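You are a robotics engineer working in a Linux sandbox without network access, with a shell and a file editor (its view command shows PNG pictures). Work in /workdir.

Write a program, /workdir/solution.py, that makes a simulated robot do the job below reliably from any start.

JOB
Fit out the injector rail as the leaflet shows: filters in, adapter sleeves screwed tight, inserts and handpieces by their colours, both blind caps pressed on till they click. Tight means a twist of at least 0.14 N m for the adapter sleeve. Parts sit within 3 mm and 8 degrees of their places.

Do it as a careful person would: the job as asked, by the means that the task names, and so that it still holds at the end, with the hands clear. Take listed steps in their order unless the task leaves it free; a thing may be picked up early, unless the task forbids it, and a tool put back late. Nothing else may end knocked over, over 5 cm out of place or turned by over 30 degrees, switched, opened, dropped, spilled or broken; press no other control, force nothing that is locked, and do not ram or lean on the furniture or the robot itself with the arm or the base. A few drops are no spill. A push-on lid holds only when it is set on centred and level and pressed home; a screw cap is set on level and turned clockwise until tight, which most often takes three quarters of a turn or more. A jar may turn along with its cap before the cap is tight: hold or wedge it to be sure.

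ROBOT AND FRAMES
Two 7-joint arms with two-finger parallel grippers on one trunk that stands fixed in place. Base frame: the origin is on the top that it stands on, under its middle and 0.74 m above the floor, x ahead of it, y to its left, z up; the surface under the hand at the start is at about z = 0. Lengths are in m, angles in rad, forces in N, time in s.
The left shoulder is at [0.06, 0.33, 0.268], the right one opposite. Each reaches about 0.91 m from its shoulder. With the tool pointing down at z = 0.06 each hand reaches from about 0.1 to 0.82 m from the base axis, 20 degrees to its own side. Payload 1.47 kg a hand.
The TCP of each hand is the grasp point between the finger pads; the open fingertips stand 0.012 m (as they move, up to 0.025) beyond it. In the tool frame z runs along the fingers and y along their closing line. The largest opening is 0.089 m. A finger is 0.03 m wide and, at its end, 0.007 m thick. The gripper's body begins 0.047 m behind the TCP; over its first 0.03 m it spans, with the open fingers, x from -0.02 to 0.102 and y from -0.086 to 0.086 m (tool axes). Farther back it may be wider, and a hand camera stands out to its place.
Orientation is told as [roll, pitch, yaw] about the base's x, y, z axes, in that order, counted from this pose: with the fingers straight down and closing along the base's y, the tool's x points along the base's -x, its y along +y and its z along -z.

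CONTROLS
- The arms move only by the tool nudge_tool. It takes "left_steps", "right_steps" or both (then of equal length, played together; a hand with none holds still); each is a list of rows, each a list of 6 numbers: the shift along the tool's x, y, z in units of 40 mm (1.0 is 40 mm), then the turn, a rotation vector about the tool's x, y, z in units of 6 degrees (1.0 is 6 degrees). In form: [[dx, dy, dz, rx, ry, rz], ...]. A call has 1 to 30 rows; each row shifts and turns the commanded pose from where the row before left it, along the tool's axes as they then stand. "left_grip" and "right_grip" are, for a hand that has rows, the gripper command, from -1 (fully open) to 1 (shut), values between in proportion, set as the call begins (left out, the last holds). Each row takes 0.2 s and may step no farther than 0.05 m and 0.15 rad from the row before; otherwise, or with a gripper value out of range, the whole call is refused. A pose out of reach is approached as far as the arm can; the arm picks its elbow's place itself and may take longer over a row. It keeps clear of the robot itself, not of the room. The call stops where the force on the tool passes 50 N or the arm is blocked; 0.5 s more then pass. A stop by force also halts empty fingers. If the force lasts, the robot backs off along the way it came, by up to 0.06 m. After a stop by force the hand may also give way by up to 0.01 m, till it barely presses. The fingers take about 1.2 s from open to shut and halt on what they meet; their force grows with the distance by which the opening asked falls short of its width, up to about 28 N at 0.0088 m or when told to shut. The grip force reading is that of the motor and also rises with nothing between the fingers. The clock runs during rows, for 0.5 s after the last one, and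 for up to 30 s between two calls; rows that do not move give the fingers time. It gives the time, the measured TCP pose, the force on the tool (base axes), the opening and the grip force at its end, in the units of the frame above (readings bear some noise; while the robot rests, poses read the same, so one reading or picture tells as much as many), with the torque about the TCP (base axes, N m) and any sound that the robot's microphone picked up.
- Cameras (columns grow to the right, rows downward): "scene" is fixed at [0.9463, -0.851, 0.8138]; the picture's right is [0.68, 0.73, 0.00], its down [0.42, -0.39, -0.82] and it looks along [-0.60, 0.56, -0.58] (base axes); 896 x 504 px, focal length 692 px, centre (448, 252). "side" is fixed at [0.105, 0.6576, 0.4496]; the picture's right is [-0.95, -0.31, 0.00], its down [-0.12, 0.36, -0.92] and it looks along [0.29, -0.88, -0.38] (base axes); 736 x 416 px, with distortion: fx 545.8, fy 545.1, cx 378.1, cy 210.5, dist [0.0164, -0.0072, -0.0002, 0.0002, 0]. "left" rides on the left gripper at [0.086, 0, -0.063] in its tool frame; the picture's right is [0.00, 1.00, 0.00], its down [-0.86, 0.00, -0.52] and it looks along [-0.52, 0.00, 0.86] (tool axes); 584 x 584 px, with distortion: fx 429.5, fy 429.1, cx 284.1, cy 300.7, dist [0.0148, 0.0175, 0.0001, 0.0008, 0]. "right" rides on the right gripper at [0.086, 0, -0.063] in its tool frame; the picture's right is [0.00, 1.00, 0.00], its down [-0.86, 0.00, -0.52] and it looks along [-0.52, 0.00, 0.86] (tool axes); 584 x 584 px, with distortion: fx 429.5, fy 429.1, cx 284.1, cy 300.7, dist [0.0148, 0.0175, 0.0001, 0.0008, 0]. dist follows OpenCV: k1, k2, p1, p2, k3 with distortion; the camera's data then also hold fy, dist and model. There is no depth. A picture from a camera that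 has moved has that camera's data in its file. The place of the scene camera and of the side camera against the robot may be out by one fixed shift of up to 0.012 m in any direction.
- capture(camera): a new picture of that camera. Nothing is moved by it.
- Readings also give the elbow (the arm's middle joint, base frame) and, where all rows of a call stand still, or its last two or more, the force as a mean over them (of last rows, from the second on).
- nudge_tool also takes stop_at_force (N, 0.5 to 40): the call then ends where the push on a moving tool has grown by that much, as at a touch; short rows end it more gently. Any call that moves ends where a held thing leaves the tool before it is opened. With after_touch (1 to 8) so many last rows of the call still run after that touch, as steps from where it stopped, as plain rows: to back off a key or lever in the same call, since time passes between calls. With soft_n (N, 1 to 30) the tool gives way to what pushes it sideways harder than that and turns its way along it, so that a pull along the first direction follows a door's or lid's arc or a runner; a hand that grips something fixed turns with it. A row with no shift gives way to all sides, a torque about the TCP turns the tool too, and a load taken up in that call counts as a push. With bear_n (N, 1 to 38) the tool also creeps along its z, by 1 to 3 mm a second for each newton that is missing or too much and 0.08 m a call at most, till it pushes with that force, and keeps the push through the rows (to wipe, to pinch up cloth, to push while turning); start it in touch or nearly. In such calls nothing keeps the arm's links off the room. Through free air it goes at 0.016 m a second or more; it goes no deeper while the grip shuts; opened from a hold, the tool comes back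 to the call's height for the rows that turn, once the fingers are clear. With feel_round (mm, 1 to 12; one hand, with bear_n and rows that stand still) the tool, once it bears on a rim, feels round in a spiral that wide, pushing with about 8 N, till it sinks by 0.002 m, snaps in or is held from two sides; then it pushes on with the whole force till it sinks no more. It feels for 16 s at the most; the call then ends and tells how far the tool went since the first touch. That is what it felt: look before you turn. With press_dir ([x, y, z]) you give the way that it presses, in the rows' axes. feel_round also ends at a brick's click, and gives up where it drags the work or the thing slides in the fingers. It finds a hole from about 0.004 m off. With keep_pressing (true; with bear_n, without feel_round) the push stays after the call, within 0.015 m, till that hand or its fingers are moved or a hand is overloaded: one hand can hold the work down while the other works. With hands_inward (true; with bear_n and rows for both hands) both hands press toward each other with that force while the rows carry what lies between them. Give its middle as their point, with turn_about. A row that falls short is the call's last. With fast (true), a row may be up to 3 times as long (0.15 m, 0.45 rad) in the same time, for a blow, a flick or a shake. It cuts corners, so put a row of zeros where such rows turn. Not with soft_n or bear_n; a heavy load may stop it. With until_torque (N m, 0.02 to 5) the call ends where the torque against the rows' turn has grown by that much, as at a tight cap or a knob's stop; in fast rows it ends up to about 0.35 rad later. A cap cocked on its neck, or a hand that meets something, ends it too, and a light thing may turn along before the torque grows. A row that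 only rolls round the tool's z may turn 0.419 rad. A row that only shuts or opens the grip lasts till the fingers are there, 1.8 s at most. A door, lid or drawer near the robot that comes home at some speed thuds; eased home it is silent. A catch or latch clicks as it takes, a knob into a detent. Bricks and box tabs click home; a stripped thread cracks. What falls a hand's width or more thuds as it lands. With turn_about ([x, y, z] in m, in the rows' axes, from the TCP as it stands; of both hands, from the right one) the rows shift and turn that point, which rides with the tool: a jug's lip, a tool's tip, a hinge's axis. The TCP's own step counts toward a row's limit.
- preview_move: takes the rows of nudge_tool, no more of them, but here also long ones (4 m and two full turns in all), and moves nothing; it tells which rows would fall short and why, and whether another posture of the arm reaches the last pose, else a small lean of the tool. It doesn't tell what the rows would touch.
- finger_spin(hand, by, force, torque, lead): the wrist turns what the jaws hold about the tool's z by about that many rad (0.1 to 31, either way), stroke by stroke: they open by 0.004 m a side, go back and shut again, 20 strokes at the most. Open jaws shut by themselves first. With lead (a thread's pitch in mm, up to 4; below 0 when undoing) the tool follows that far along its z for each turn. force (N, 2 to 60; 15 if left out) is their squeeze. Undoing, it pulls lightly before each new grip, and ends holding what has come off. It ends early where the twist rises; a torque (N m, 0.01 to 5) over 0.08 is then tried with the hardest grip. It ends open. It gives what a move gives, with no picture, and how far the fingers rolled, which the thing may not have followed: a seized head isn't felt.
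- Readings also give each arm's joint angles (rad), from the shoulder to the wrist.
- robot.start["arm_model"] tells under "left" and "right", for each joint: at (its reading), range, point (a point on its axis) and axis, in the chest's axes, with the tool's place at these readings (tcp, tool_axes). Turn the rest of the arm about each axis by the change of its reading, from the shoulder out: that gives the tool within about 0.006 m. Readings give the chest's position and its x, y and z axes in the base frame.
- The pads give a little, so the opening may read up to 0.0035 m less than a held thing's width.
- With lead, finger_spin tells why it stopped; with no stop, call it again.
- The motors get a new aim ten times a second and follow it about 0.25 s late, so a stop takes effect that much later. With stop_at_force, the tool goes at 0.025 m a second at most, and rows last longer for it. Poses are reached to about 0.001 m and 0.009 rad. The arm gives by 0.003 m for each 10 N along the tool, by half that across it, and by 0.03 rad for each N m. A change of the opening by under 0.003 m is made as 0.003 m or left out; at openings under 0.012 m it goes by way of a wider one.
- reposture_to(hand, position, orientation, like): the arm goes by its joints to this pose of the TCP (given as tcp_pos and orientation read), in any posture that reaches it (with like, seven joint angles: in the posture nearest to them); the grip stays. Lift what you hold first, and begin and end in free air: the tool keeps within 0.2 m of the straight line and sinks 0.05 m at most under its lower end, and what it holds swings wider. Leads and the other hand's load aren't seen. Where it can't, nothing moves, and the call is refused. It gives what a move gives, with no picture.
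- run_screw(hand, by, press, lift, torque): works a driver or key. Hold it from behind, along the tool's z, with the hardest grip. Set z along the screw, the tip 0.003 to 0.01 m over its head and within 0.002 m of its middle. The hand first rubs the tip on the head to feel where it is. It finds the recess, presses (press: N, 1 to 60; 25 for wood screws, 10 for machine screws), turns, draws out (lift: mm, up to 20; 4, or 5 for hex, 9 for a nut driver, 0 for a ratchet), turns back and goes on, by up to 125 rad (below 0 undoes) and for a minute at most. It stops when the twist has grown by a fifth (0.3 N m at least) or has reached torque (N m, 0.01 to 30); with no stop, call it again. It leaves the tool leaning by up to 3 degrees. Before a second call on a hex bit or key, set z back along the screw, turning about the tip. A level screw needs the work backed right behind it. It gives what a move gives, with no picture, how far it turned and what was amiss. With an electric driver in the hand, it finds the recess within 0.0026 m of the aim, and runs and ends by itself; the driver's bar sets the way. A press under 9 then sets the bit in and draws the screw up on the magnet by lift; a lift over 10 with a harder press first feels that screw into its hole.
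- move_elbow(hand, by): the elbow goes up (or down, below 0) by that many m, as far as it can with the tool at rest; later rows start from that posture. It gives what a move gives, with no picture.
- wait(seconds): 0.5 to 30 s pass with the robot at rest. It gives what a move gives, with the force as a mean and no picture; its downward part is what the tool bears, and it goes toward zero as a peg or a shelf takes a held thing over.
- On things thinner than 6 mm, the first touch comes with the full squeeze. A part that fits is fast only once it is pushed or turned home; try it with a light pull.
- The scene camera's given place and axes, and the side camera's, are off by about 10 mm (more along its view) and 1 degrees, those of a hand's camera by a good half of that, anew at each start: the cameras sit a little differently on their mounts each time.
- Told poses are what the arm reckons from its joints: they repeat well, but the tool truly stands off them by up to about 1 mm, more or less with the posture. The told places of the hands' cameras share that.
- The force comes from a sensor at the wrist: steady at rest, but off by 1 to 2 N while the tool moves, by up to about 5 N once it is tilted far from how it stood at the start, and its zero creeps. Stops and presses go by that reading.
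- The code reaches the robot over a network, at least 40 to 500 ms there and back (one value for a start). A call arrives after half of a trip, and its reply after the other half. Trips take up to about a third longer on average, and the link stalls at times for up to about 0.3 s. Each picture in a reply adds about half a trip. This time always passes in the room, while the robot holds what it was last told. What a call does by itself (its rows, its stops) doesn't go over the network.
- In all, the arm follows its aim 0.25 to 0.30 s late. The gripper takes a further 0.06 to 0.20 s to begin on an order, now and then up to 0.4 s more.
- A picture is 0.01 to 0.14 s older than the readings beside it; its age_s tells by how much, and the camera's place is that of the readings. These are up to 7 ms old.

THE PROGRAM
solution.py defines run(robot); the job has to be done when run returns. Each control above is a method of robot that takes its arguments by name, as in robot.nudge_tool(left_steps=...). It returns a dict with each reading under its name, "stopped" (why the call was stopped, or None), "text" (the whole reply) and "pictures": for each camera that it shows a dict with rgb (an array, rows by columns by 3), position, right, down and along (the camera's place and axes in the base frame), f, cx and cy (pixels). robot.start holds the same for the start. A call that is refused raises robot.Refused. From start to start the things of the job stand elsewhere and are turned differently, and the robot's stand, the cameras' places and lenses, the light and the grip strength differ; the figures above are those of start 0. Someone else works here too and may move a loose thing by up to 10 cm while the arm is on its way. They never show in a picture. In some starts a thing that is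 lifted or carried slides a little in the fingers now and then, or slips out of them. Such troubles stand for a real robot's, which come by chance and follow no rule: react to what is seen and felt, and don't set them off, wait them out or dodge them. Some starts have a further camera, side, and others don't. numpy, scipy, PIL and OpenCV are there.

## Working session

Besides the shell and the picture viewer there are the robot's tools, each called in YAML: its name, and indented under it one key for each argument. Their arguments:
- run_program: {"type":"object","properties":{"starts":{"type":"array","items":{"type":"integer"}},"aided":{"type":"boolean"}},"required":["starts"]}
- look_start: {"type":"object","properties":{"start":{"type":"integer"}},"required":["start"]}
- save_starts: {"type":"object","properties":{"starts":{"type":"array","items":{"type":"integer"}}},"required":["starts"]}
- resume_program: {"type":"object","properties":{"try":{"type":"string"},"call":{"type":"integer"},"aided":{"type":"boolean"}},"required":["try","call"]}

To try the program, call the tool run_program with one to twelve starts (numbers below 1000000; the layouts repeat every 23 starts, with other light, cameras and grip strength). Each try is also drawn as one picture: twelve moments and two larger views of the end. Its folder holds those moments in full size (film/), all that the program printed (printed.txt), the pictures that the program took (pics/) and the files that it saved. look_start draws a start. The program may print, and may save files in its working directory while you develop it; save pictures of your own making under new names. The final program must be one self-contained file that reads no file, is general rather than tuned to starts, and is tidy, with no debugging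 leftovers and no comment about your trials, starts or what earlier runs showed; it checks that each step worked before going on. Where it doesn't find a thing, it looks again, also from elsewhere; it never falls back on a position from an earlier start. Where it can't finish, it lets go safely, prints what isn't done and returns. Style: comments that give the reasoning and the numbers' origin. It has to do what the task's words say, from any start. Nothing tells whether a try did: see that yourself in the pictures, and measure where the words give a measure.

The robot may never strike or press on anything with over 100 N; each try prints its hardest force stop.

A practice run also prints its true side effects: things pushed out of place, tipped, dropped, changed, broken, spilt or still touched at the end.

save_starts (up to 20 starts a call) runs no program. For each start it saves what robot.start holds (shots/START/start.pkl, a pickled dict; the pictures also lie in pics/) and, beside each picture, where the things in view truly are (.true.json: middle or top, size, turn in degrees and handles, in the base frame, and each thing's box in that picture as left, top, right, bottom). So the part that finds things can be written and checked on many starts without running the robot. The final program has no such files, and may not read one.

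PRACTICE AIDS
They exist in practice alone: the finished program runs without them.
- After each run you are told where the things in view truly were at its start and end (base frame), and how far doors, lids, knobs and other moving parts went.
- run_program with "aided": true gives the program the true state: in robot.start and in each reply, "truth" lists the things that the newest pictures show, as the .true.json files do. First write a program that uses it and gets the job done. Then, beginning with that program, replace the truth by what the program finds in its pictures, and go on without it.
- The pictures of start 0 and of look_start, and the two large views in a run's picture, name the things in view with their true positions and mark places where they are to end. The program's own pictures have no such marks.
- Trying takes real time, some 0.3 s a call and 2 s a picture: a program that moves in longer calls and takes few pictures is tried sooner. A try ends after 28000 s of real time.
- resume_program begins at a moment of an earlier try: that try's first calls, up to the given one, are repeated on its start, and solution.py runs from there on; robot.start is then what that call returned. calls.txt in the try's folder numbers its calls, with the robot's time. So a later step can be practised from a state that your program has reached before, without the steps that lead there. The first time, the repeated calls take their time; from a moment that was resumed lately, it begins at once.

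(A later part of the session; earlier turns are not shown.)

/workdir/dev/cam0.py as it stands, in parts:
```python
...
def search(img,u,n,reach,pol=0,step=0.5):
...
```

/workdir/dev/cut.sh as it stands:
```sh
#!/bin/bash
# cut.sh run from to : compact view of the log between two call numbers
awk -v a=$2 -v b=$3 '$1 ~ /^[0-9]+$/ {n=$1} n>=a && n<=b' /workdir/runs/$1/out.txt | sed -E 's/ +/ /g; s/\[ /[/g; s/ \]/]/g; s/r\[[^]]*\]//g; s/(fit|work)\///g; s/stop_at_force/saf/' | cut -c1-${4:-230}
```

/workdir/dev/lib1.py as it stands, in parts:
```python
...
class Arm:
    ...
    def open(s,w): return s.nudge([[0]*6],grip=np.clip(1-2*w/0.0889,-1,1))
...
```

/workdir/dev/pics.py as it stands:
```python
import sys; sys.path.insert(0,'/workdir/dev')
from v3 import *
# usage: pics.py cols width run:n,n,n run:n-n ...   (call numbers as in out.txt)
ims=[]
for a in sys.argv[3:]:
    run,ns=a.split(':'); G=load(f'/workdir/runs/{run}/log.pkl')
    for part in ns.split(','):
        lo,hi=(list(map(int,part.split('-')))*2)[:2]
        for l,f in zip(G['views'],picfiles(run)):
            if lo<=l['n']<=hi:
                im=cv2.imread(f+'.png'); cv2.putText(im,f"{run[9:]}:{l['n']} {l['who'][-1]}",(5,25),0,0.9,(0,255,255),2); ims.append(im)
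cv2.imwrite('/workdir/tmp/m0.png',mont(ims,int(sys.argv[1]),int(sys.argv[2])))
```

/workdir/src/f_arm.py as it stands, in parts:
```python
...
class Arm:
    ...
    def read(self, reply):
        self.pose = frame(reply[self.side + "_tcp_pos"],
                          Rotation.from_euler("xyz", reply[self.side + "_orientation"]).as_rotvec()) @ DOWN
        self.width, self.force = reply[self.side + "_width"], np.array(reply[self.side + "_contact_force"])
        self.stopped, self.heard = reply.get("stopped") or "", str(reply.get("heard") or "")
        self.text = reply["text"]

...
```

```bash
cd /workdir && cat > dev/grips.py <<'EOF'
import re,glob,sys,numpy as np
from scipy.spatial.transform import Rotation as R
kind=sys.argv[1]
for f in sorted(sum([glob.glob(f'/workdir/runs/{a}*/out.txt') for a in sys.argv[2:]],[])):
    L=open(f).read().split('\n'); out=[]
    for i,l in enumerate(L):
        if re.match(r'\s+pick \( \w+ <[a-z ]*'+kind,l):
            w=lambda l:(re.search(r' w ([0-9.]+) ',l) or [0,'0'])[1]
            rv=np.array(re.findall(r'r\[([^\]]+)\]',l)[0].split(),float); p=np.degrees(np.arcsin(R.from_rotvec(rv).as_matrix()[2,0]))
            ws=[w(x) for x in L[i-2:i+14] if re.match(r'\d+ \d+s',x) and re.search(r'(pick/(open_to|go)|carry|set_in)',x)]
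            out.append(f"{re.search('<(.)',l)[1]} p{p:.0f} "+','.join(f'{float(x)*1e3:.1f}' for x in ws[:5]))
    print(f.split('/')[-2],' | '.join(out))
EOF
python3 dev/grips.py handpiece 011 012; python3 dev/pics.py 4 440 012_start102:385,390,497 012_start104:413 012_start106:398 012_start101:400-440 && grep -c "look" runs/012_start101/out.txt
```

```text
011_start0 r p-26 17.5,17.5,17.5,17.5,17.5 | b p-10 17.5,17.5,17.5,17.5,17.5 | g p-10 17.5,17.5,17.5,17.5,17.5 | y p-10 16.8,16.8,16.8,16.8,16.8
011_start5 r p0 17.1,17.1,17.1,17.1,17.1 | b p-10 17.5,17.5,17.5,17.5,17.5 | g p-0 17.5,17.5,17.5,17.5,17.5 | y p-10 17.1,17.1,17.1,17.1,17.1
012_start101 r p-26 17.6,17.6,17.6,17.6,17.6 | b p-10 17.6,17.6,17.6,17.6,17.6 | g p-10 17.6,17.6,17.6,17.6,17.6 | y p-10 17.3,17.3,17.3,17.3,17.3
012_start102 r p-26 17.6,17.6,17.6,17.6,17.6 | b p-10 17.6,13.2,13.2 | g p-18 17.6,17.6,17.6,17.6,17.6 | y p-10 17.2,13.2,11.2
012_start103 r p-26 17.6,17.6,17.6,17.6,17.6 | b p-10 17.6,17.6,17.6,17.6,17.6 | g p-10 17.6,17.6,17.6,17.6,17.6 | y p-10 17.2,17.2,17.2,17.2,17.2
012_start104 r p-26 17.6,17.6,17.3,17.3,17.6 | b p-10 17.6,14.0,0.0 | g p-18 17.6,17.6,17.6,17.6,17.6 | y p-10 17.3,17.3,17.3,17.3,17.3
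012_start105 r p0 17.2,17.2,17.2,17.2,17.2 | b p-10 17.5,17.5,17.5,17.5,17.5 | g p-10 17.5,17.5,17.5,17.5,17.5 | y p-10 17.2,17.2,17.2,16.8,16.8
012_start106 r p-18 17.2,17.2,17.2,17.2,17.2 | b p-10 17.6,17.6,17.6,17.6,17.6 | g p-10 17.6,17.6,0.0 | y p0 17.2,17.2,17.2,17.2,17.2
012_start107 r p-26 17.7,17.7,17.7,17.7,17.7 | b p-10 17.7,17.7,17.7,17.7,17.7 | g p-10 17.7,17.7,17.7,17.7,17.7 | y p-10 17.2,17.2,17.2,17.2,17.2
012_start114 r p-26 17.3,17.3,17.3,17.3,17.3 | b p-26 17.6,17.6,17.6 | y p-10 17.3,17.3,17.3,17.3,17.3
111
```

View /workdir/tmp/m0.png

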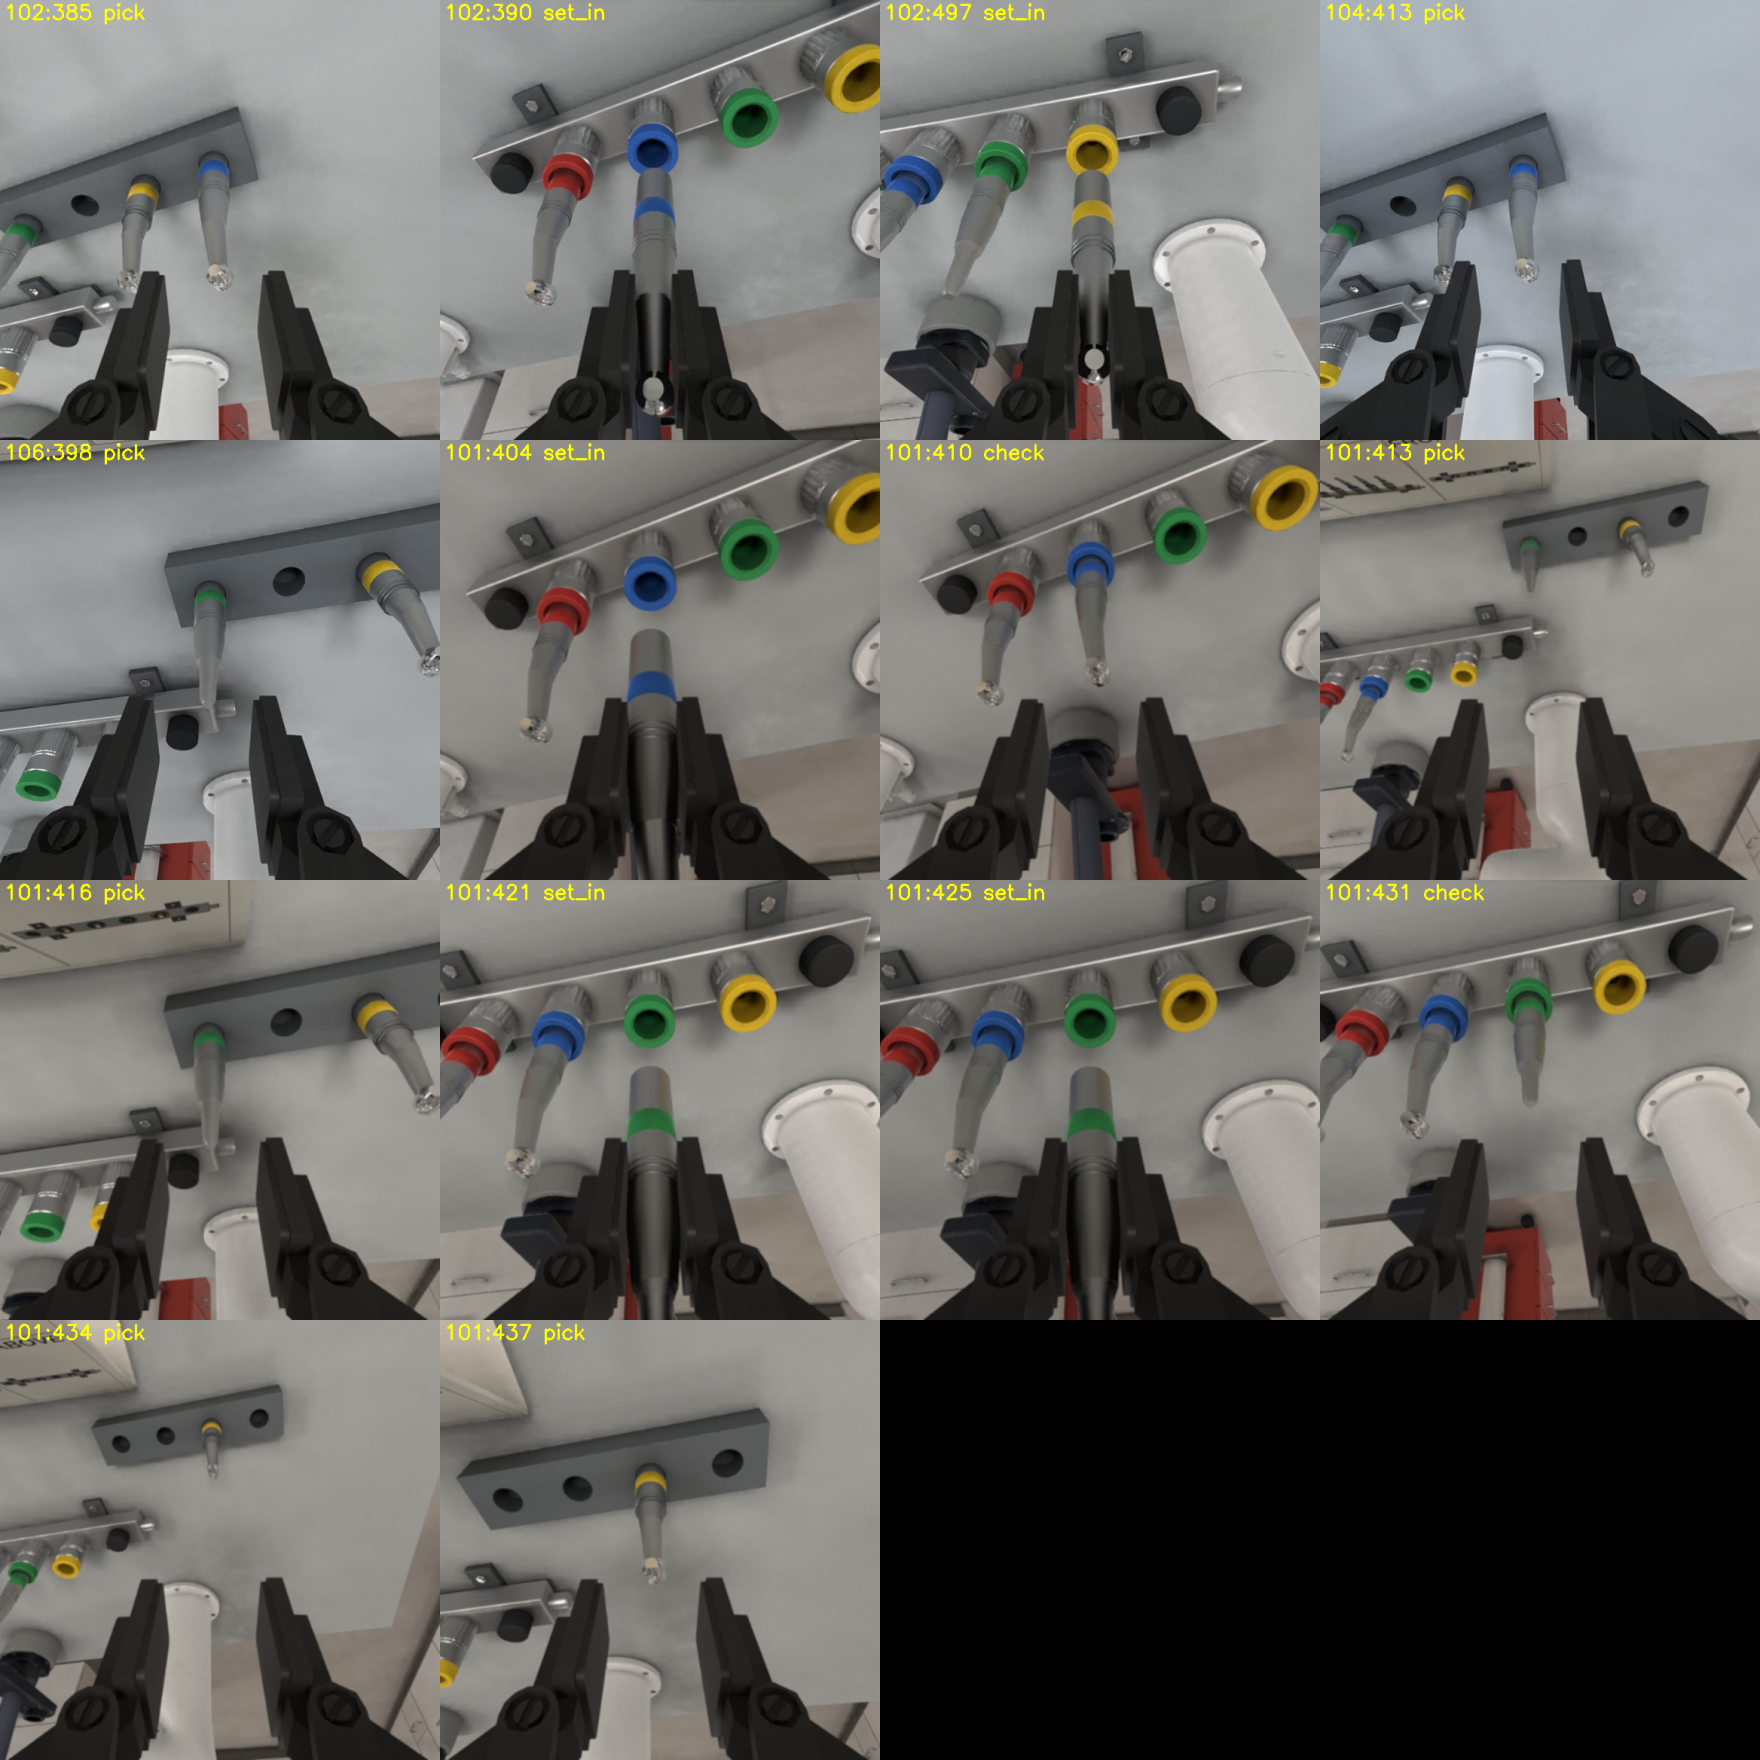

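```bash
cd /workdir && python3 - <<'EOF'
import re,glob,numpy as np
for r in (102,104,106,103):
    out=[];on=False
    for l in open(f'runs/012_start{r}/out.txt'):
        m=re.match(r'(\d+) \d+s \w (\S+) .* w ([0-9.]+) ([0-9.]+) F',l)
        if m and re.search(r'pick/(open_to|go)|carry|set_in',m[2]) and float(m[4])>0.4:
            out.append(f'{float(m[3])*1e3:.1f}({float(m[4]):.0f})'); n=m[1]
        if re.match(r'\s+set_in ',l):
            if len(set(x.split('(')[0] for x in out))>1 or len(out)>5: print(r,n,(re.search('<([a-z ]+)',l) or [0,''])[1],' '.join(out),l.split('->')[-1].strip()[:8])
            out=[]
EOF
```

```text
102 227 cap  25.6(4) 25.6(4) 25.6(4) 26.8(6) 27.6(8) 0.0012 0
102 251 cap  25.6(4) 25.6(5) 25.6(5) 26.8(6) 27.6(9) 0.0009 0
102 275 red insert  28.4(2) 28.4(2) 28.4(1) 28.4(2) 31.2(6) -0.0008 
102 299 blue insert  28.8(2) 28.8(1) 28.8(1) 28.8(1) 31.6(8) -0.0008 
102 324 green insert  28.8(1) 28.8(2) 28.8(1) 28.8(1) 28.8(2) 31.2(7) -0.0017 
102 348 yellow insert  28.8(2) 28.8(2) 28.8(1) 28.8(1) 30.8(6) -0.0011 
102 389  17.6(21) 13.2(7) 13.2(21) set_in S
102 481 green handpiece  17.6(21) 17.6(21) 17.6(20) 17.6(21) 17.6(20) 17.6(21) 17.6(21) 17.6(21) 17.6(21) 17.6(21) 17.6(22) 17.6(21) 17.6(21) 0.0047 0
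102 496  17.2(21) 13.2(1) 11.2(21) set_in S
104 132 sleeve  31.7(28) 31.7(28) 31.7(28) 31.7(28) 31.7(28) 31.7(28) 31.7(28) 31.7(27) 0.0042 0
104 248 cap  25.2(5) 25.2(5) 25.2(5) 25.2(5) 27.5(10) 28.1(12) 28.1(12) 28.1(12) 27.5(12) -0.0054 
104 277 cap  25.2(5) 25.2(5) 25.2(5) 26.8(8) 27.5(11) 27.5(12) 27.5(12) 27.5(11) 0.0015 0
104 302 red insert  28.8(2) 28.8(2) 28.8(1) 28.8(2) 31.1(9) -0.0010 
104 330 blue insert  28.4(2) 28.4(2) 28.4(2) 28.4(2) 28.4(2) 28.4(3) 28.4(3) 28.4(2) 0.0058 0
104 355 green insert  28.1(2) 28.1(3) 28.1(2) 28.1(2) 28.1(3) 30.8(9) -0.0011 
104 379 yellow insert  28.8(2) 28.8(2) 28.8(2) 28.8(2) 31.1(10) -0.0006 
104 403 red handpiece  17.6(28) 17.6(28) 17.3(28) 17.3(28) 17.6(28) 0.0004 0
104 517 green handpiece  17.6(28) 14.0(3) 0.0(21) 17.6(28) 17.6(28) 17.6(27) 17.6(28) 17.6(28) -0.0009 
106 115 filter  12.0(28) 12.0(28) 12.0(28) 12.0(28) 12.0(28) 12.0(28) 12.0(28) 12.0(28) -0.0004 
106 154 sleeve  31.2(27) 31.2(28) 31.2(28) 31.2(28) 30.8(28) 0.0041 0
106 224 cap  26.0(5) 26.0(4) 26.0(4) 27.2(6) 27.6(11) 27.6(10) 27.6(11) 27.6(11) 0.0022 0
106 248 cap  26.0(4) 26.0(4) 26.0(4) 27.2(7) 27.6(11) 0.0017 0
106 272 red insert  28.4(2) 28.4(2) 28.4(2) 28.4(1) 30.8(6) -0.0006 
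106 298 blue insert  28.4(2) 28.4(1) 28.4(1) 28.4(2) 28.4(1) 30.8(7) -0.0014 
106 322 green insert  28.4(1) 28.4(1) 28.4(1) 28.4(1) 30.8(7) -0.0007 
106 347 yellow insert  27.2(2) 27.2(2) 27.2(2) 27.2(2) 27.2(2) 30.8(10) -0.0010 
106 446 yellow handpiece  17.6(28) 17.6(28) 0.0(22) 17.2(28) 17.2(28) 17.2(27) 17.2(28) 17.2(28) -0.0003 
103 216 cap  25.6(6) 25.6(6) 25.6(6) 26.9(8) 27.9(14) 0.0014 0
103 244 cap  25.6(6) 25.6(6) 25.6(6) 26.9(8) 27.5(14) 27.5(14) 27.5(14) 27.5(14) 0.0025 0
103 269 red insert  27.9(1) 27.9(1) 27.9(2) 27.9(1) 30.4(7) -0.0010 
103 298 blue insert  27.3(3) 27.3(2) 27.3(3) 27.3(2) 27.3(3) 27.3(3) 27.3(3) 27.3(3) 31.9(14) 0.0006 0
103 332 green insert  28.3(2) 28.3(2) 28.3(2) 28.3(2) 28.3(2) 31.5(11) -0.0006 
103 356 yellow insert  28.3(1) 28.3(2) 28.3(2) 28.3(2) 31.3(10) -0.0006 
103 435 yellow handpiece  17.2(28) 17.2(28) 17.2(28) 17.2(28) 17.2(28) 17.2(28) 17.2(28) 17.2(28) -0.0005 
```

```bash
cd /workdir && c() { dev/cut.sh $1 $2 $3 175 | grep -v -E "^ (locate|seat_seen|carry|pick)" | sed -E 's/stopped in row ([0-9]+).*/STOP\1/; s/ q7 [-0-9.]+//'; echo; }; c 012_start104 127 132; c 012_start104 243 257;  c 012_start104 325 338; c 012_start106 110 115; c 012_start103 293 298; c 012_start103 430 435
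```

```text
127 262s l set_in/go [0.2649 -0.0501 0.1066] w 0.0317 28.4 F [-0.2 -0.1 0.] 
128 264s l set_in/feel {'saf': 4.0} [0.2653 -0.05 0.0958] w 0.0317 27.7 F [-0.1 0. -0.4] STOP5
129 266s l set_in [0.2638 -0.0505 0.1504] w 0.0317 27.7 F [-0.1 0.2 -0.5] 
130 look l pose-aim [-0.6 -0.8 -0.3] [-2. -3. 1.]
 see_held (view <sleeve [0.2642 -0.0507 0.1007] 0.00>) -> <sleeve [0.2654 -0.0504 0.1009] 0.63> 0.1s
131 268s l set_in/go [0.264 -0.0499 0.1071] w 0.0317 27.8 F [-0.1 0. 0.1] 
132 270s l set_in/feel {'saf': 4.0} [0.2647 -0.0498 0.0885] w 0.0317 27.1 F [0. 0.2 0.5] STOP7
 set_in ( left <sleeve [0.3534 0.0503 0.] 0.67> [0. 0. 0.0498] 1) -> 0.0042 0.5s

243 806s r set_in/feel {'saf': 4.0} [0.2649 0.0094 0.0762] w 0.0275 10.3 F [0.2 0.6 -0.1] STOP6
244 808s r set_in [0.264 0.0096 0.1322] w 0.0281 12.1 F [0.1 0.6 -0.3] 
245 look r pose-aim [-0.8 0.1 0.6] [-1. 2. -5.]
 see_held (view <cap [0.2638 0.0102 0.1016] 0.00>) -> <cap [0.2638 0.0101 0.1022] 0.97> 0.0s
246 810s r set_in/go [0.2638 0.0097 0.0892] w 0.0281 11.6 F [0.3 0.7 -0.2] 
247 812s r set_in/feel {'saf': 4.0} [0.2644 0.0099 0.0756] w 0.0281 12.5 F [1.3 0.6 -0.9] STOP5
248 824s r set_in/press {'bear_n': 8, 'feel_round': 4} [0.2649 0.0094 0.0594] w 0.0275 11.6 F [0.2 0.8 0.7] STOP6
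 set_in ( right <cap [0.392 -0.1832 0.] 1.00> [0.0003 0. 0.0308] 0) -> -0.0054 0.3s
249 825s r let_go/open_to {'right_grip': 0.06} [0.2649 0.0094 0.0593] w 0.0419 0.1 F [0.2 0.6 0.] 
250 826s r let_go [0.2649 0.0093 0.1121] w 0.0419 0.0 F [0.2 0.7 -0.3] 
251 828s r press_home/open_to {'right_grip': 1.0} [0.2649 0.0095 0.1124] w 0.0 22.3 F [0.2 0.6 -0.3] 
252 829s r press_home/go [0.265 0.0098 0.0972] w 0.0 23.4 F [0. 0.5 0.] 
253 832s r press_home/feel {'saf': 4.0} [0.2652 0.0101 0.0799] w 0.0 22.5 F [0.2 1.1 0.8] STOP7
254 834s r press_home/press {'bear_n': 38} [0.2655 0.0108 0.0784] w 0.0 21.9 F [-9.1 -14. 38.9] snap
255 835s r press_home [0.2633 0.0093 0.0919] w 0.0 22.7 F [0.2 0.5 -0.3] 
256 837s r press_home/feel {'saf': 4.0} [0.2635 0.0101 0.0785] w 0.0 21.9 F [-0.1 0.3 0.9] STOP5
257 838s r press_home [0.2649 0.0101 0.1271] w 0.0 22.5 F [0.2 0.7 -0.3] 

325 964s r set_in/go [0.268 -0.1066 0.1298] w 0.0284 2.2 F [0.1 0.6 0.3] 
326 966s r set_in/feel {'saf': 4.0} [0.2684 -0.1066 0.1118] w 0.0284 2.2 F [0.3 0.5 -0.1] STOP7
327 968s r set_in [0.2671 -0.1069 0.1738] w 0.0284 2.6 F [0.3 0.7 0.] 
328 look r pose-aim [-0.5 -0.1 0.2] [1. 2. 0.]
 see_held (view <blue insert [0.2643 -0.1101 0.1326] 0.00>) -> <blue insert [0.2643 -0.1102 0.1327] 0.12> 0.1s
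329 970s r set_in/go [0.2675 -0.1066 0.1305] w 0.0284 2.6 F [0.2 0.6 0.2] 
330 972s r set_in/feel {'saf': 4.0} [0.2678 -0.1063 0.1097] w 0.0284 1.9 F [0.2 0.7 0.] STOP8
 set_in ( right <blue insert [0.232 -0.3575 0.] 1.00> [0.0028 0. 0.041] 2) -> 0.0058 0.4s
331 974s r let_go/open_to {'right_grip': -0.03} [0.2678 -0.1063 0.1096] w 0.0464 0.0 F [0.2 0.8 0.] 
332 975s r let_go [0.2671 -0.1069 0.1592] w 0.0464 0.0 F [0.3 0.8 0.1] 
333 977s r press_home/open_to {'right_grip': 1.0} [0.2673 -0.1069 0.159] w 0.0 20.9 F [0.2 0.8 0.2] 
334 979s r press_home/go [0.2656 -0.11 0.1329] w 0.0 21.2 F [0.3 0.7 -0.1] 
335 981s r press_home/feel {'saf': 4.0} [0.2658 -0.1099 0.1128] w 0.0 22.2 F [-0.3 0.4 0.8] STOP6
336 983s r press_home/press {'bear_n': 15} [0.266 -0.1098 0.1127] w 0.0 22.4 F [-5.9 -5.3 16.1] 
337 984s r press_home [0.2646 -0.1098 0.1287] w 0.0 20.9 F [0.1 0.8 -0.2] 
338 986s r press_home/feel {'saf': 4.0} [0.265 -0.1098 0.113] w 0.0 22.1 F [-0.2 0.5 0.7] STOP5

110 221s l set_in/go [0.2638 -0.2294 0.0983] w 0.012 27.9 F [-0.1 0.1 0.2] 
111 223s l set_in/feel {'saf': 4.0} [0.264 -0.2297 0.0839] w 0.012 28.4 F [0.1 0.1 0.3] STOP6
112 225s l set_in [0.2631 -0.2299 0.1421] w 0.012 27.8 F [0.1 0. 0.] 
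113 look l pose-aim [-0.4 -0.4 1.] [-1. 3. 2.]
 see_held (view <filter [0.2633 -0.2304 0.102] 0.00>) -> <filter [0.2633 -0.2305 0.1016] 0.83> 0.0s
114 227s l set_in/go [0.2638 -0.2296 0.0989] w 0.012 27.8 F [-0.4 0. 0.1] 
115 229s l set_in/feel {'saf': 4.0} [0.2642 -0.2299 0.074] w 0.012 27.8 F [0. 0.3 0.7] STOP7
 set_in ( left <filter [0.3936 0.1584 0.004] 0.73> [0.0002 0. 0.0404] 4) -> -0.0004 0.3s

293 869s r set_in/feel {'saf': 4.0} [0.2716 -0.1139 0.1166] w 0.0273 3.2 F [-0.4 0.9 -0.7] STOP6
294 870s r set_in [0.2697 -0.1148 0.1753] w 0.0273 2.9 F [-0.1 0.8 -0.8] 
295 look r pose-aim [-0.8 -0.4 0.2] [2. 1. 1.]
 see_held (view <blue insert [0.2643 -0.1097 0.1327] 0.00>) -> <blue insert [0.2633 -0.1089 0.1335] 0.39> 0.1s
296 872s r set_in/go [0.2695 -0.1141 0.1327] w 0.0273 3.3 F [0. 0.7 -0.5] 
297 874s r set_in/feel {'saf': 4.0} [0.2698 -0.1142 0.1163] w 0.0273 2.6 F [-0.2 0.6 -0.6] STOP6
298 884s r set_in/press {'bear_n': 8, 'feel_round': 4} [0.2708 -0.1142 0.1063] w 0.0319 13.8 F [0.4 0.2 0.4] STOP6
 set_in ( right <blue insert [0.2105 -0.3861 0.] 1.00> [0.0061 0. 0.0428] 2) -> 0.0006 0.4s

430 1132s r set_in/go [0.2686 -0.2309 0.1757] w 0.0172 27.7 F [-0.4 0.9 -0.7] 
431 1134s r set_in/feel {'saf': 4.0} [0.2693 -0.2305 0.1608] w 0.0172 28.1 F [-0.4 1. -1.] STOP6
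432 1135s r set_in [0.2689 -0.2306 0.2204] w 0.0172 28.1 F [-0.6 0.9 -1.] 
433 look r pose-aim [-0.5 0.2 0.7] [0. -1. -1.]
 see_held (view <yellow handpiece [0.2649 -0.2294 0.1447] 0.00>) -> <yellow handpiece [0.2647 -0.2294 0.1444] 0.51> 0.1s
434 1137s r set_in/go [0.2685 -0.2305 0.1768] w 0.0172 27.6 F [-0.3 0.6 -0.6] 
435 1140s r set_in/feel {'saf': 4.0} [0.2687 -0.2302 0.1412] w 0.0172 28.0 F [0.1 1.1 -0.1] STOP10
 set_in ( right <yellow handpiece [0.3849 -0.4406 0.006] 0.88> [0.0095 0. 0.0752] 4) -> -0.0005 0.5s
```

```bash
cd /workdir && ls runs/012_start104/film runs/003_start0/pics runs/004_start0/pics | tr '\n' ' ' | cut -c1-1200; ls tmp | tr '\n' ' '; grep -n "look" runs/012_start104/out.txt | awk '$1+0>0' | sed -n '88,104p' | cut -d: -f2 | cut -d' ' -f1 | tr '\n' ' '; python3 dev/pics.py 4 440 012_start104:420-450 012_start106:404-412
```

```text
runs/003_start0/pics: 000_left.json 000_left.png 000_right.json 000_right.png 000_scene.json 000_scene.png 000_side.json 000_side.png 005_right.json 005_right.png 008_right.json 008_right.png 012_right.json 012_right.png 015_right.json 015_right.png 018_right.json 018_right.png 022_right.json 022_right.png 025_right.json 025_right.png 029_right.json 029_right.png 032_right.json 032_right.png 035_right.json 035_right.png 039_right.json 039_right.png 042_left.json 042_left.png 046_left.json 046_left.png 050_left.json 050_left.png  runs/004_start0/pics: 000_left.json 000_left.png 000_right.json 000_right.png 000_scene.json 000_scene.png 000_side.json 000_side.png 007_left.json 007_left.png 009_left.json 009_left.png 012_left.json 012_left.png 014_left.json 014_left.png 016_left.json 016_left.png 022_left.json 022_left.png 025_left.json 025_left.png 029_left.json 029_left.png 032_left.json 032_left.png 036_left.json 036_left.png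 039_left.json 039_left.png 043_left.json 043_left.png 046_left.json 046_left.png 050_left.json 050_left.png 053_left.json 053_left.png 057_left.json 057_left.png 060_left.json 060_left.png 067_left.json 067_left.png 069_left.json 069_left.png 072_left.json 072_
ba1.npy cal0.pkl cal1.pkl cal2.pkl d0.npy m0.png m1.png mounts.pkl rows.pkl rows2.pkl 341 344 347 353 366 369 372 377 390 393 396 401 407 410 413 419 420 
```

View /workdir/tmp/m0.png

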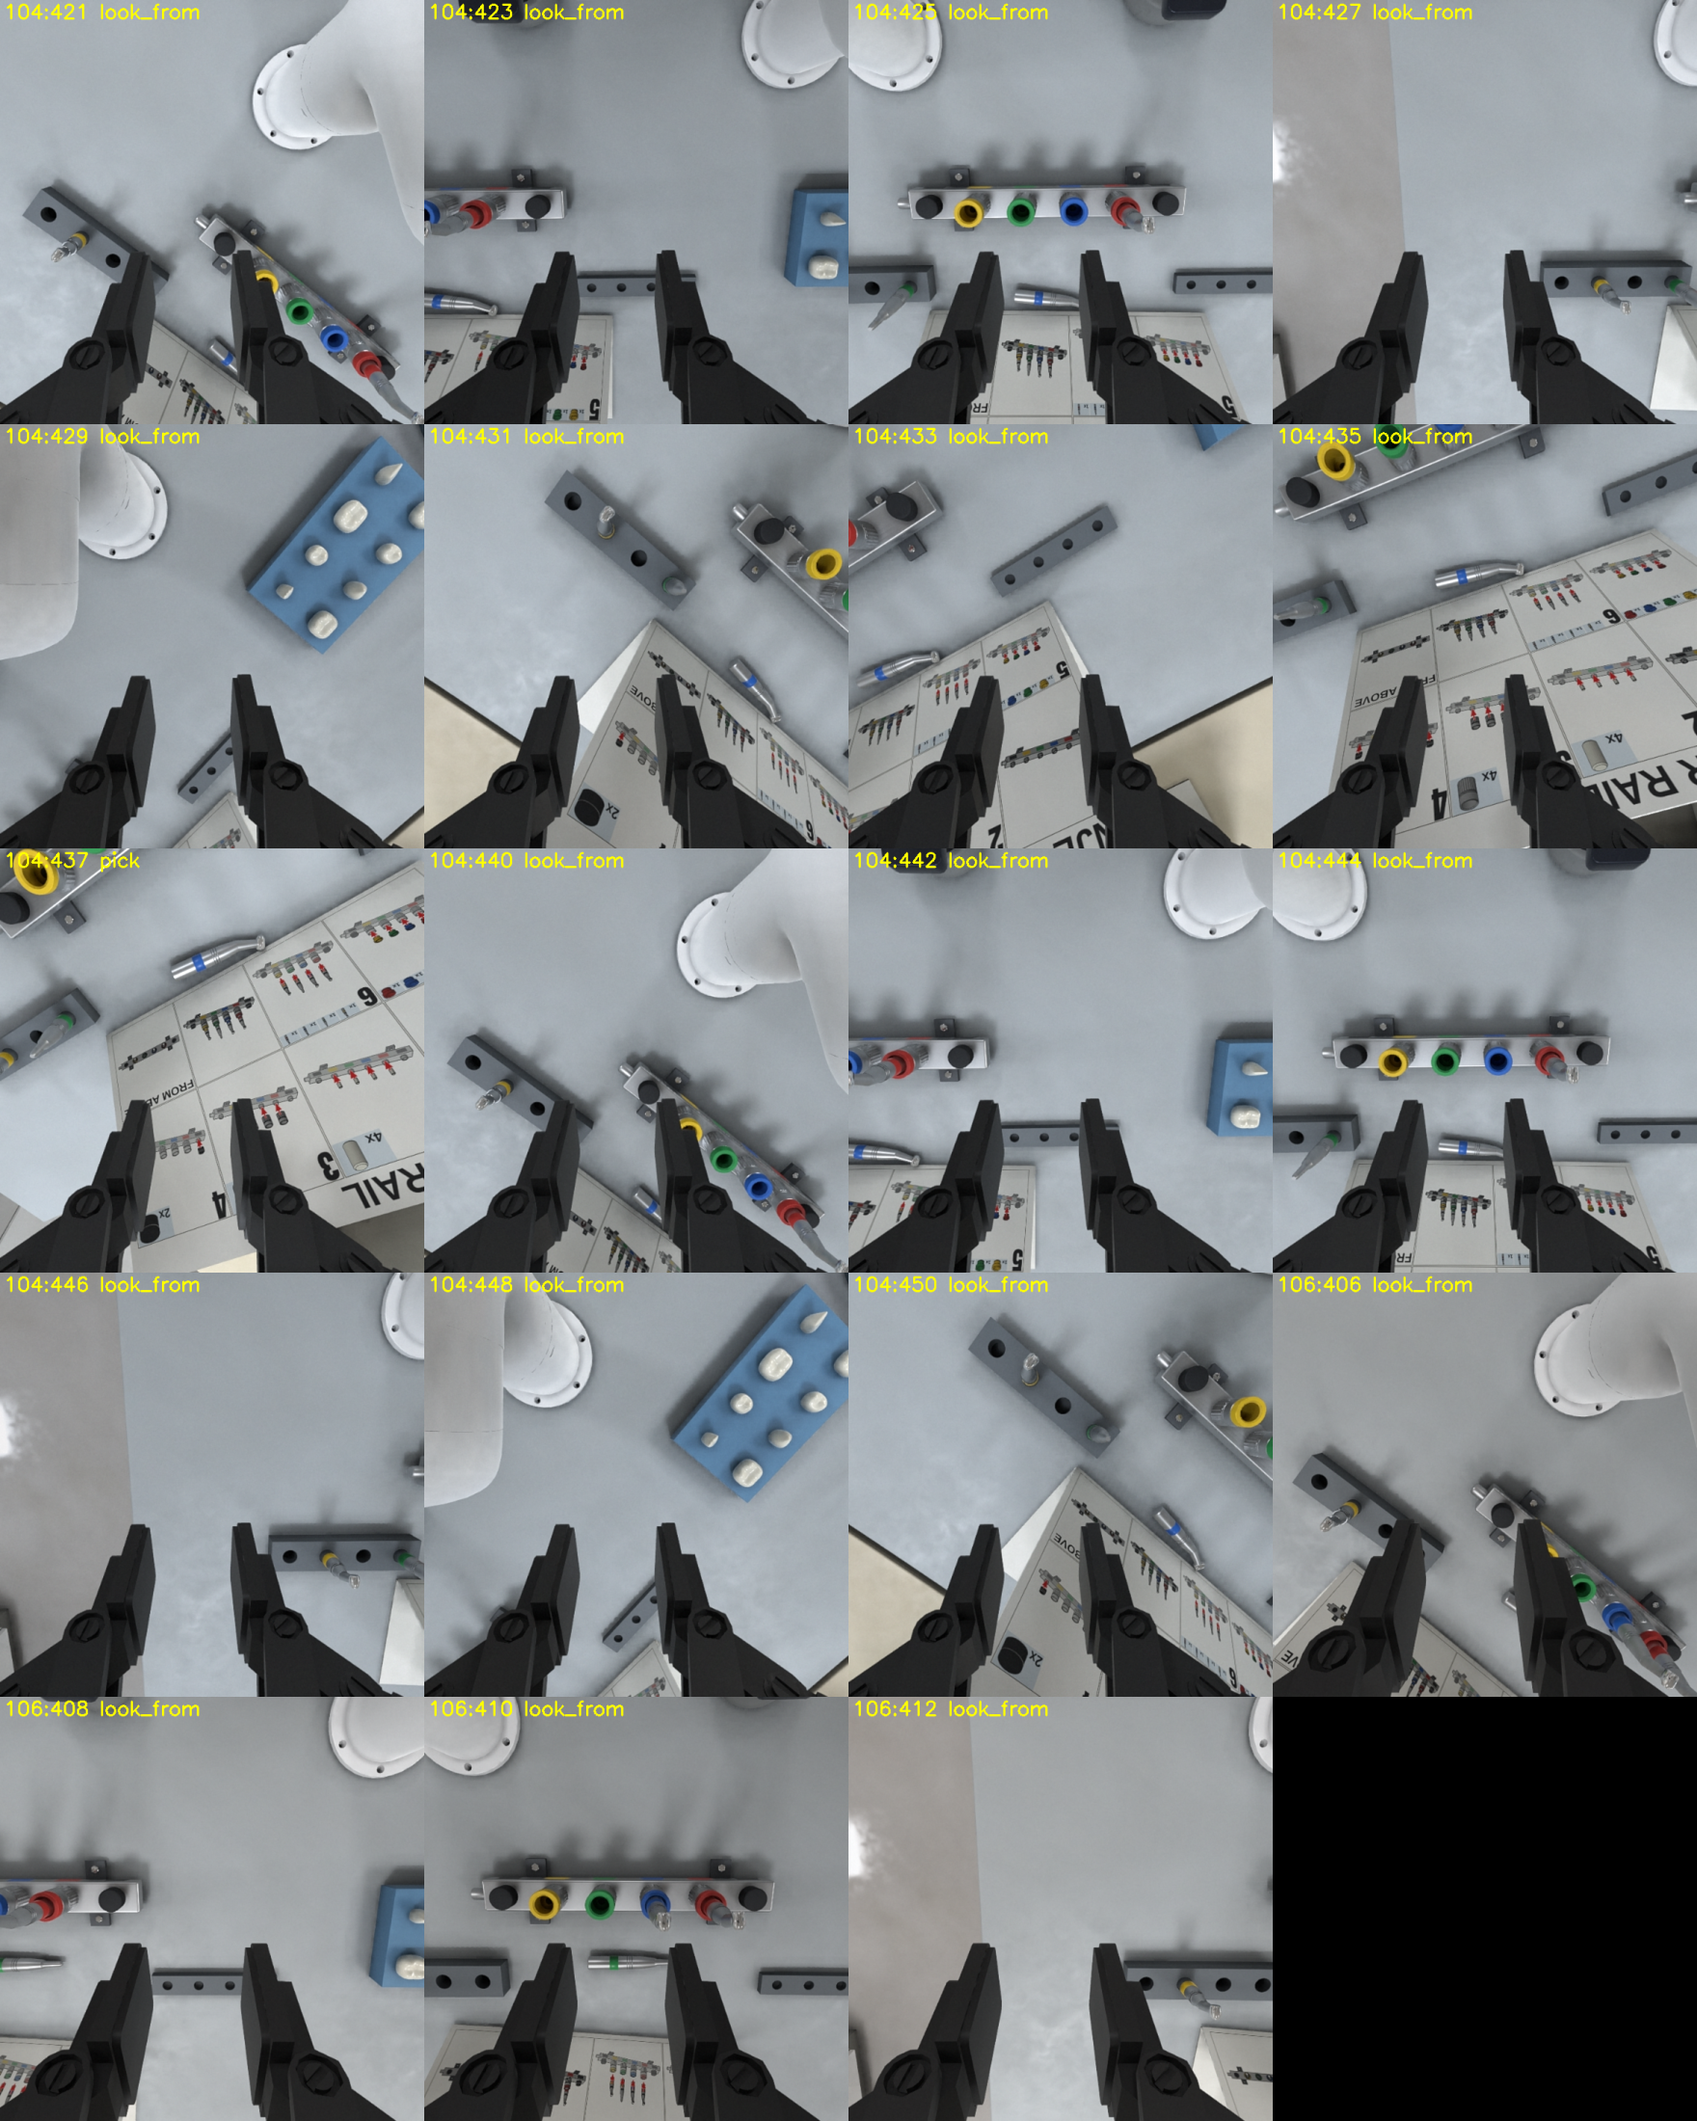

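```bash
cd /workdir && python3 - <<'EOF'
import re,numpy as np
from scipy.spatial.transform import Rotation as R
def pose(m):
    p=np.array(m[0].split(),float); M=R.from_rotvec(np.array(m[1].split(),float)).as_matrix()
    return f"{np.round(p,3)} yaw{np.degrees(np.arctan2(-M[0,1],M[1,1])):.0f} p{np.degrees(np.arcsin(M[2,0])):.0f}"
for r in (105,114):
    L=open(f'runs/012_start{r}/out.txt').read().split('\n')
    for i,l in enumerate(L):
        if re.match(r'\s+plan ',l): plan=l.split('->')[1]
        if 'SETBACK' in l and 'arm' in l:
            m=re.findall(r'\[([^\]]+)\]r\[([^\]]+)\] ([0-9.]+)',plan)[0]
            prev=[x for x in L[i-3:i] if re.match(r'\d+ ',x)][-1]
            print(r,re.search(r'\((\w+) <([a-z ]+)',plan).groups(),pose(m),f'to{np.degrees(float(m[2])):.0f}','|',re.sub(r' +',' ',prev).replace('work/fit/','')[:100],'|',l.split()[0])
EOF
grep -h -m2 -B1 -A1 "preview" runs/00[4-8]*/printed.txt | cut -c1-400 | head; grep -h "preview_move" runs/00[3-9]*/solution.py | sort -u | head
```

```text
105 ('left', 'red insert ') [ 0.299 -0.36   0.042] yaw-40 p-18 to340 | 266 865s l pick/go [ 0.2379 -0.3089 0.287 ] w 0.0455 0.0 F [ 1.1 -0.4 0. ] q7 -2.4  | pick
105 ('left', 'red insert ') [ 0.3   -0.358  0.042] yaw130 p18 to130 | 269 reposture_to fit/pick/bring/reposture REFUSED it found no way there; nothing moved | pick
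114 ('right', 'blue insert ') [0.038 0.082 0.042] yaw-80 p-10 to270 | 292 reposture_to fit/pick/bring/reposture REFUSED it found no way there; nothing moved | pick
114 ('left', 'green insert ') [ 0.064 -0.117  0.041] yaw150 p-0 to180 | 322 828s l pick/go [ 0.0637 -0.1165 0.3289] w 0.0461 0.1 F [-0.1 0.5 0.6] q7 1.0  | pick
114 ('left', 'green insert ') [ 0.061 -0.117  0.041] yaw120 p-0 to90 | 327 834s l pick/go [ 0.0616 -0.1171 0.3011] w 0.0461 0.1 F [ 0. 1.2 -0.1] q7 0.5  | pick
114 ('left', 'green insert ') [ 0.061 -0.118  0.041] yaw-30 p0 to0 | 330 reposture_to fit/pick/bring/reposture REFUSED it found no way there; nothing moved | pick
114 ('right', 'green insert ') [ 0.057 -0.116  0.042] yaw-20 p-10 to0 | 341 857s r carry/go [ 0.053 -0.0608 0.1739] w 0.0277 3.2 F [-0.3 0.2 0. ] q7 -1.0  | carry
114 ('left', 'yellow insert ') [-0.102  0.02   0.042] yaw-30 p-42 to60 | 386 981s l carry/go [-0.1034 0.0114 0.2944] w 0.0288 1.9 F [ 1. 1. -0.5] q7 -0.6  | carry
114 ('right', 'blue handpiece ') [ 0.057 -0.194  0.08 ] yaw-30 p-26 to330 | 455 reposture_to fit/pick/bring/reposture REFUSED it found no way there; nothing moved | pick
114 ('right', 'blue handpiece ') [ 0.057 -0.194  0.08 ] yaw-30 p-26 to330 | 465 1140s r carry/go [ 0.0026 -0.1146 0.247 ] w 0.0176 28.5 F [ 0.3 0.1 -0.4] q7 -0.5  | carry
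114 ('left', 'yellow handpiece ') [ 0.1   -0.161  0.083] yaw140 p0 to140 | 552 reposture_to fit/pick/bring/reposture REFUSED it found no way there; nothing moved | pick
114 ('left', 'yellow handpiece ') [ 0.1   -0.161  0.083] yaw-30 p0 to330 | 554 reposture_to fit/pick/bring/reposture REFUSED it found no way there; nothing moved | pick
            t=robot.preview_move(right_steps=longrows(R.p,R.R,poses))['text']
    d=robot.preview_move(left_steps=[[0,-5,3,0,0,0],[0,-8,0,0,0,0],[0,-8,0,0,0,0]]); print(d)
    d=robot.preview_move(right_steps=[[0,0,0,0,0,30]]); print(d)
```

```bash
cd /workdir && for r in 101 102 103 104 105 114; do grep -B3 "SETBACK it is not\|SETBACK some" runs/012_start$r/out.txt | awk -v r=$r '/ look /{n=$1; s=""} /locate/{s=$0} /SETBACK/{gsub(/ +/," ",s); print r, n, $3, substr(s,1,100)}'; done | awk '{k=$1 $3 $6 $7 $8 $9; if (c[k]++<2) print}' | cut -c1-130
```

```text
101 187 it  locate (view <sleeve [0.1632 0.1109 0. ] 0.66> 0.0080) -> None 0.0s
101 187 it  locate (view <red handpiece [ 0.3847 -0.3895 0.006 ] 0.81> 0.0030) -> None 0.0s
101 187 it  locate (view <yellow handpiece [ 0.3849 -0.4419 0.006 ] 0.88> 0.0030) -> None 0.0s
101 376 something 
102 162 it  locate (view <sleeve [0.2747 0.1161 0. ] 0.53> 0.0030) -> None 0.0s
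102 187 it  locate (view <sleeve [0.2743 0.1156 0. ] 0.59> 0.0030) -> None 0.0s
102 362 something  locate (view <yellow handpiece [ 0.3849 -0.4411 0.006 ] 0.86> 0.0030) -> <yellow handpiece [ 0.3852
102 424 it  locate (view <yellow handpiece [ 0.3846 -0.4406 0.006 ] 0.90> 0.0030) -> <yellow handpiece [ 0.3847
102 433 it  locate (view <green handpiece [ 0.384 -0.3358 0.006 ] 0.67> 0.0030) -> None 0.0s
102 442 it  locate (view <green handpiece [ 0.3843 -0.3354 0.006 ] 0.67> 0.0030) -> None 0.0s
102 451 it  locate (view <green handpiece [ 0.3838 -0.3359 0.006 ] 0.64> 0.0030) -> None 0.0s
102 530 it  locate (view <yellow handpiece [ 0.236 -0.2315 0.006 ] 0.46> 0.0030) -> None 0.0s
102 566 it  locate (view <yellow handpiece [ 0.2353 -0.2317 0.006 ] 0.50> 0.0080) -> None 0.0s
102 600 it  locate (view <yellow handpiece [ 0.2354 -0.231 0.006 ] 0.52> 0.0030) -> None 0.0s
102 633 it  locate (view <yellow handpiece [ 0.236 -0.2316 0.006 ] 0.46> 0.0030) -> None 0.0s
102 669 it  locate (view <yellow handpiece [ 0.2355 -0.2314 0.006 ] 0.46> 0.0080) -> None 0.0s
103 315 it  locate (view <green insert [ 0.3227 -0.4318 0. ] 1.00> 0.0080) -> None 0.0s
104 191 it  locate (view <sleeve [0.2302 0.0284 0. ] 0.54> 0.0080) -> None 0.0s
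104 203 it  locate (view <sleeve [0.23 0.0274 0. ] 0.67> 0.0080) -> None 0.0s
104 437 it  locate (view <blue handpiece [ 0.4136 -0.1591 0.006 ] 0.50> 0.0030) -> None 0.0s
104 470 it  locate (view <yellow handpiece [ 0.3843 -0.441 0.006 ] 0.83> 0.0030) -> <yellow handpiece [ 0.3848 
104 479 it  locate (view <green handpiece [ 0.3841 -0.3366 0.006 ] 0.64> 0.0030) -> None 0.0s
104 488 it  locate (view <green handpiece [ 0.384 -0.3369 0.006 ] 0.60> 0.0030) -> None 0.0s
104 497 it  locate (view <green handpiece [ 0.3845 -0.3365 0.006 ] 0.60> 0.0030) -> None 0.0s
105 162 it  locate (view <sleeve [0.3337 0.2156 0. ] 0.70> 0.0030) -> None 0.0s
105 165 it  locate (view <sleeve [0.154 0.0848 0. ] 0.66> 0.0030) -> None 0.0s
114 505 it  locate (view <green handpiece [ 0.1735 -0.0857 0.006 ] 0.66> 0.0030) -> None 0.0s
114 513 it  locate (view <green handpiece [ 0.1762 -0.0863 0.006 ] 0.69> 0.0030) -> None 0.0s
114 522 it  locate (view <green handpiece [ 0.1763 -0.0863 0.006 ] 0.69> 0.0030) -> None 0.0s
114 532 it  locate (view <green handpiece [ 0.1764 -0.0865 0.006 ] 0.67> 0.0030) -> None 0.0s
114 540 it  locate (view <green handpiece [ 0.1759 -0.0863 0.006 ] 0.71> 0.0030) -> None 0.0s
114 550 it  locate (view <green handpiece [ 0.1758 -0.0859 0.006 ] 0.69> 0.0030) -> None 0.0s
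114 558 it  locate (view <yellow handpiece [ 0.1004 -0.1612 0.006 ] 0.86> 0.0030) -> None 0.0s
```

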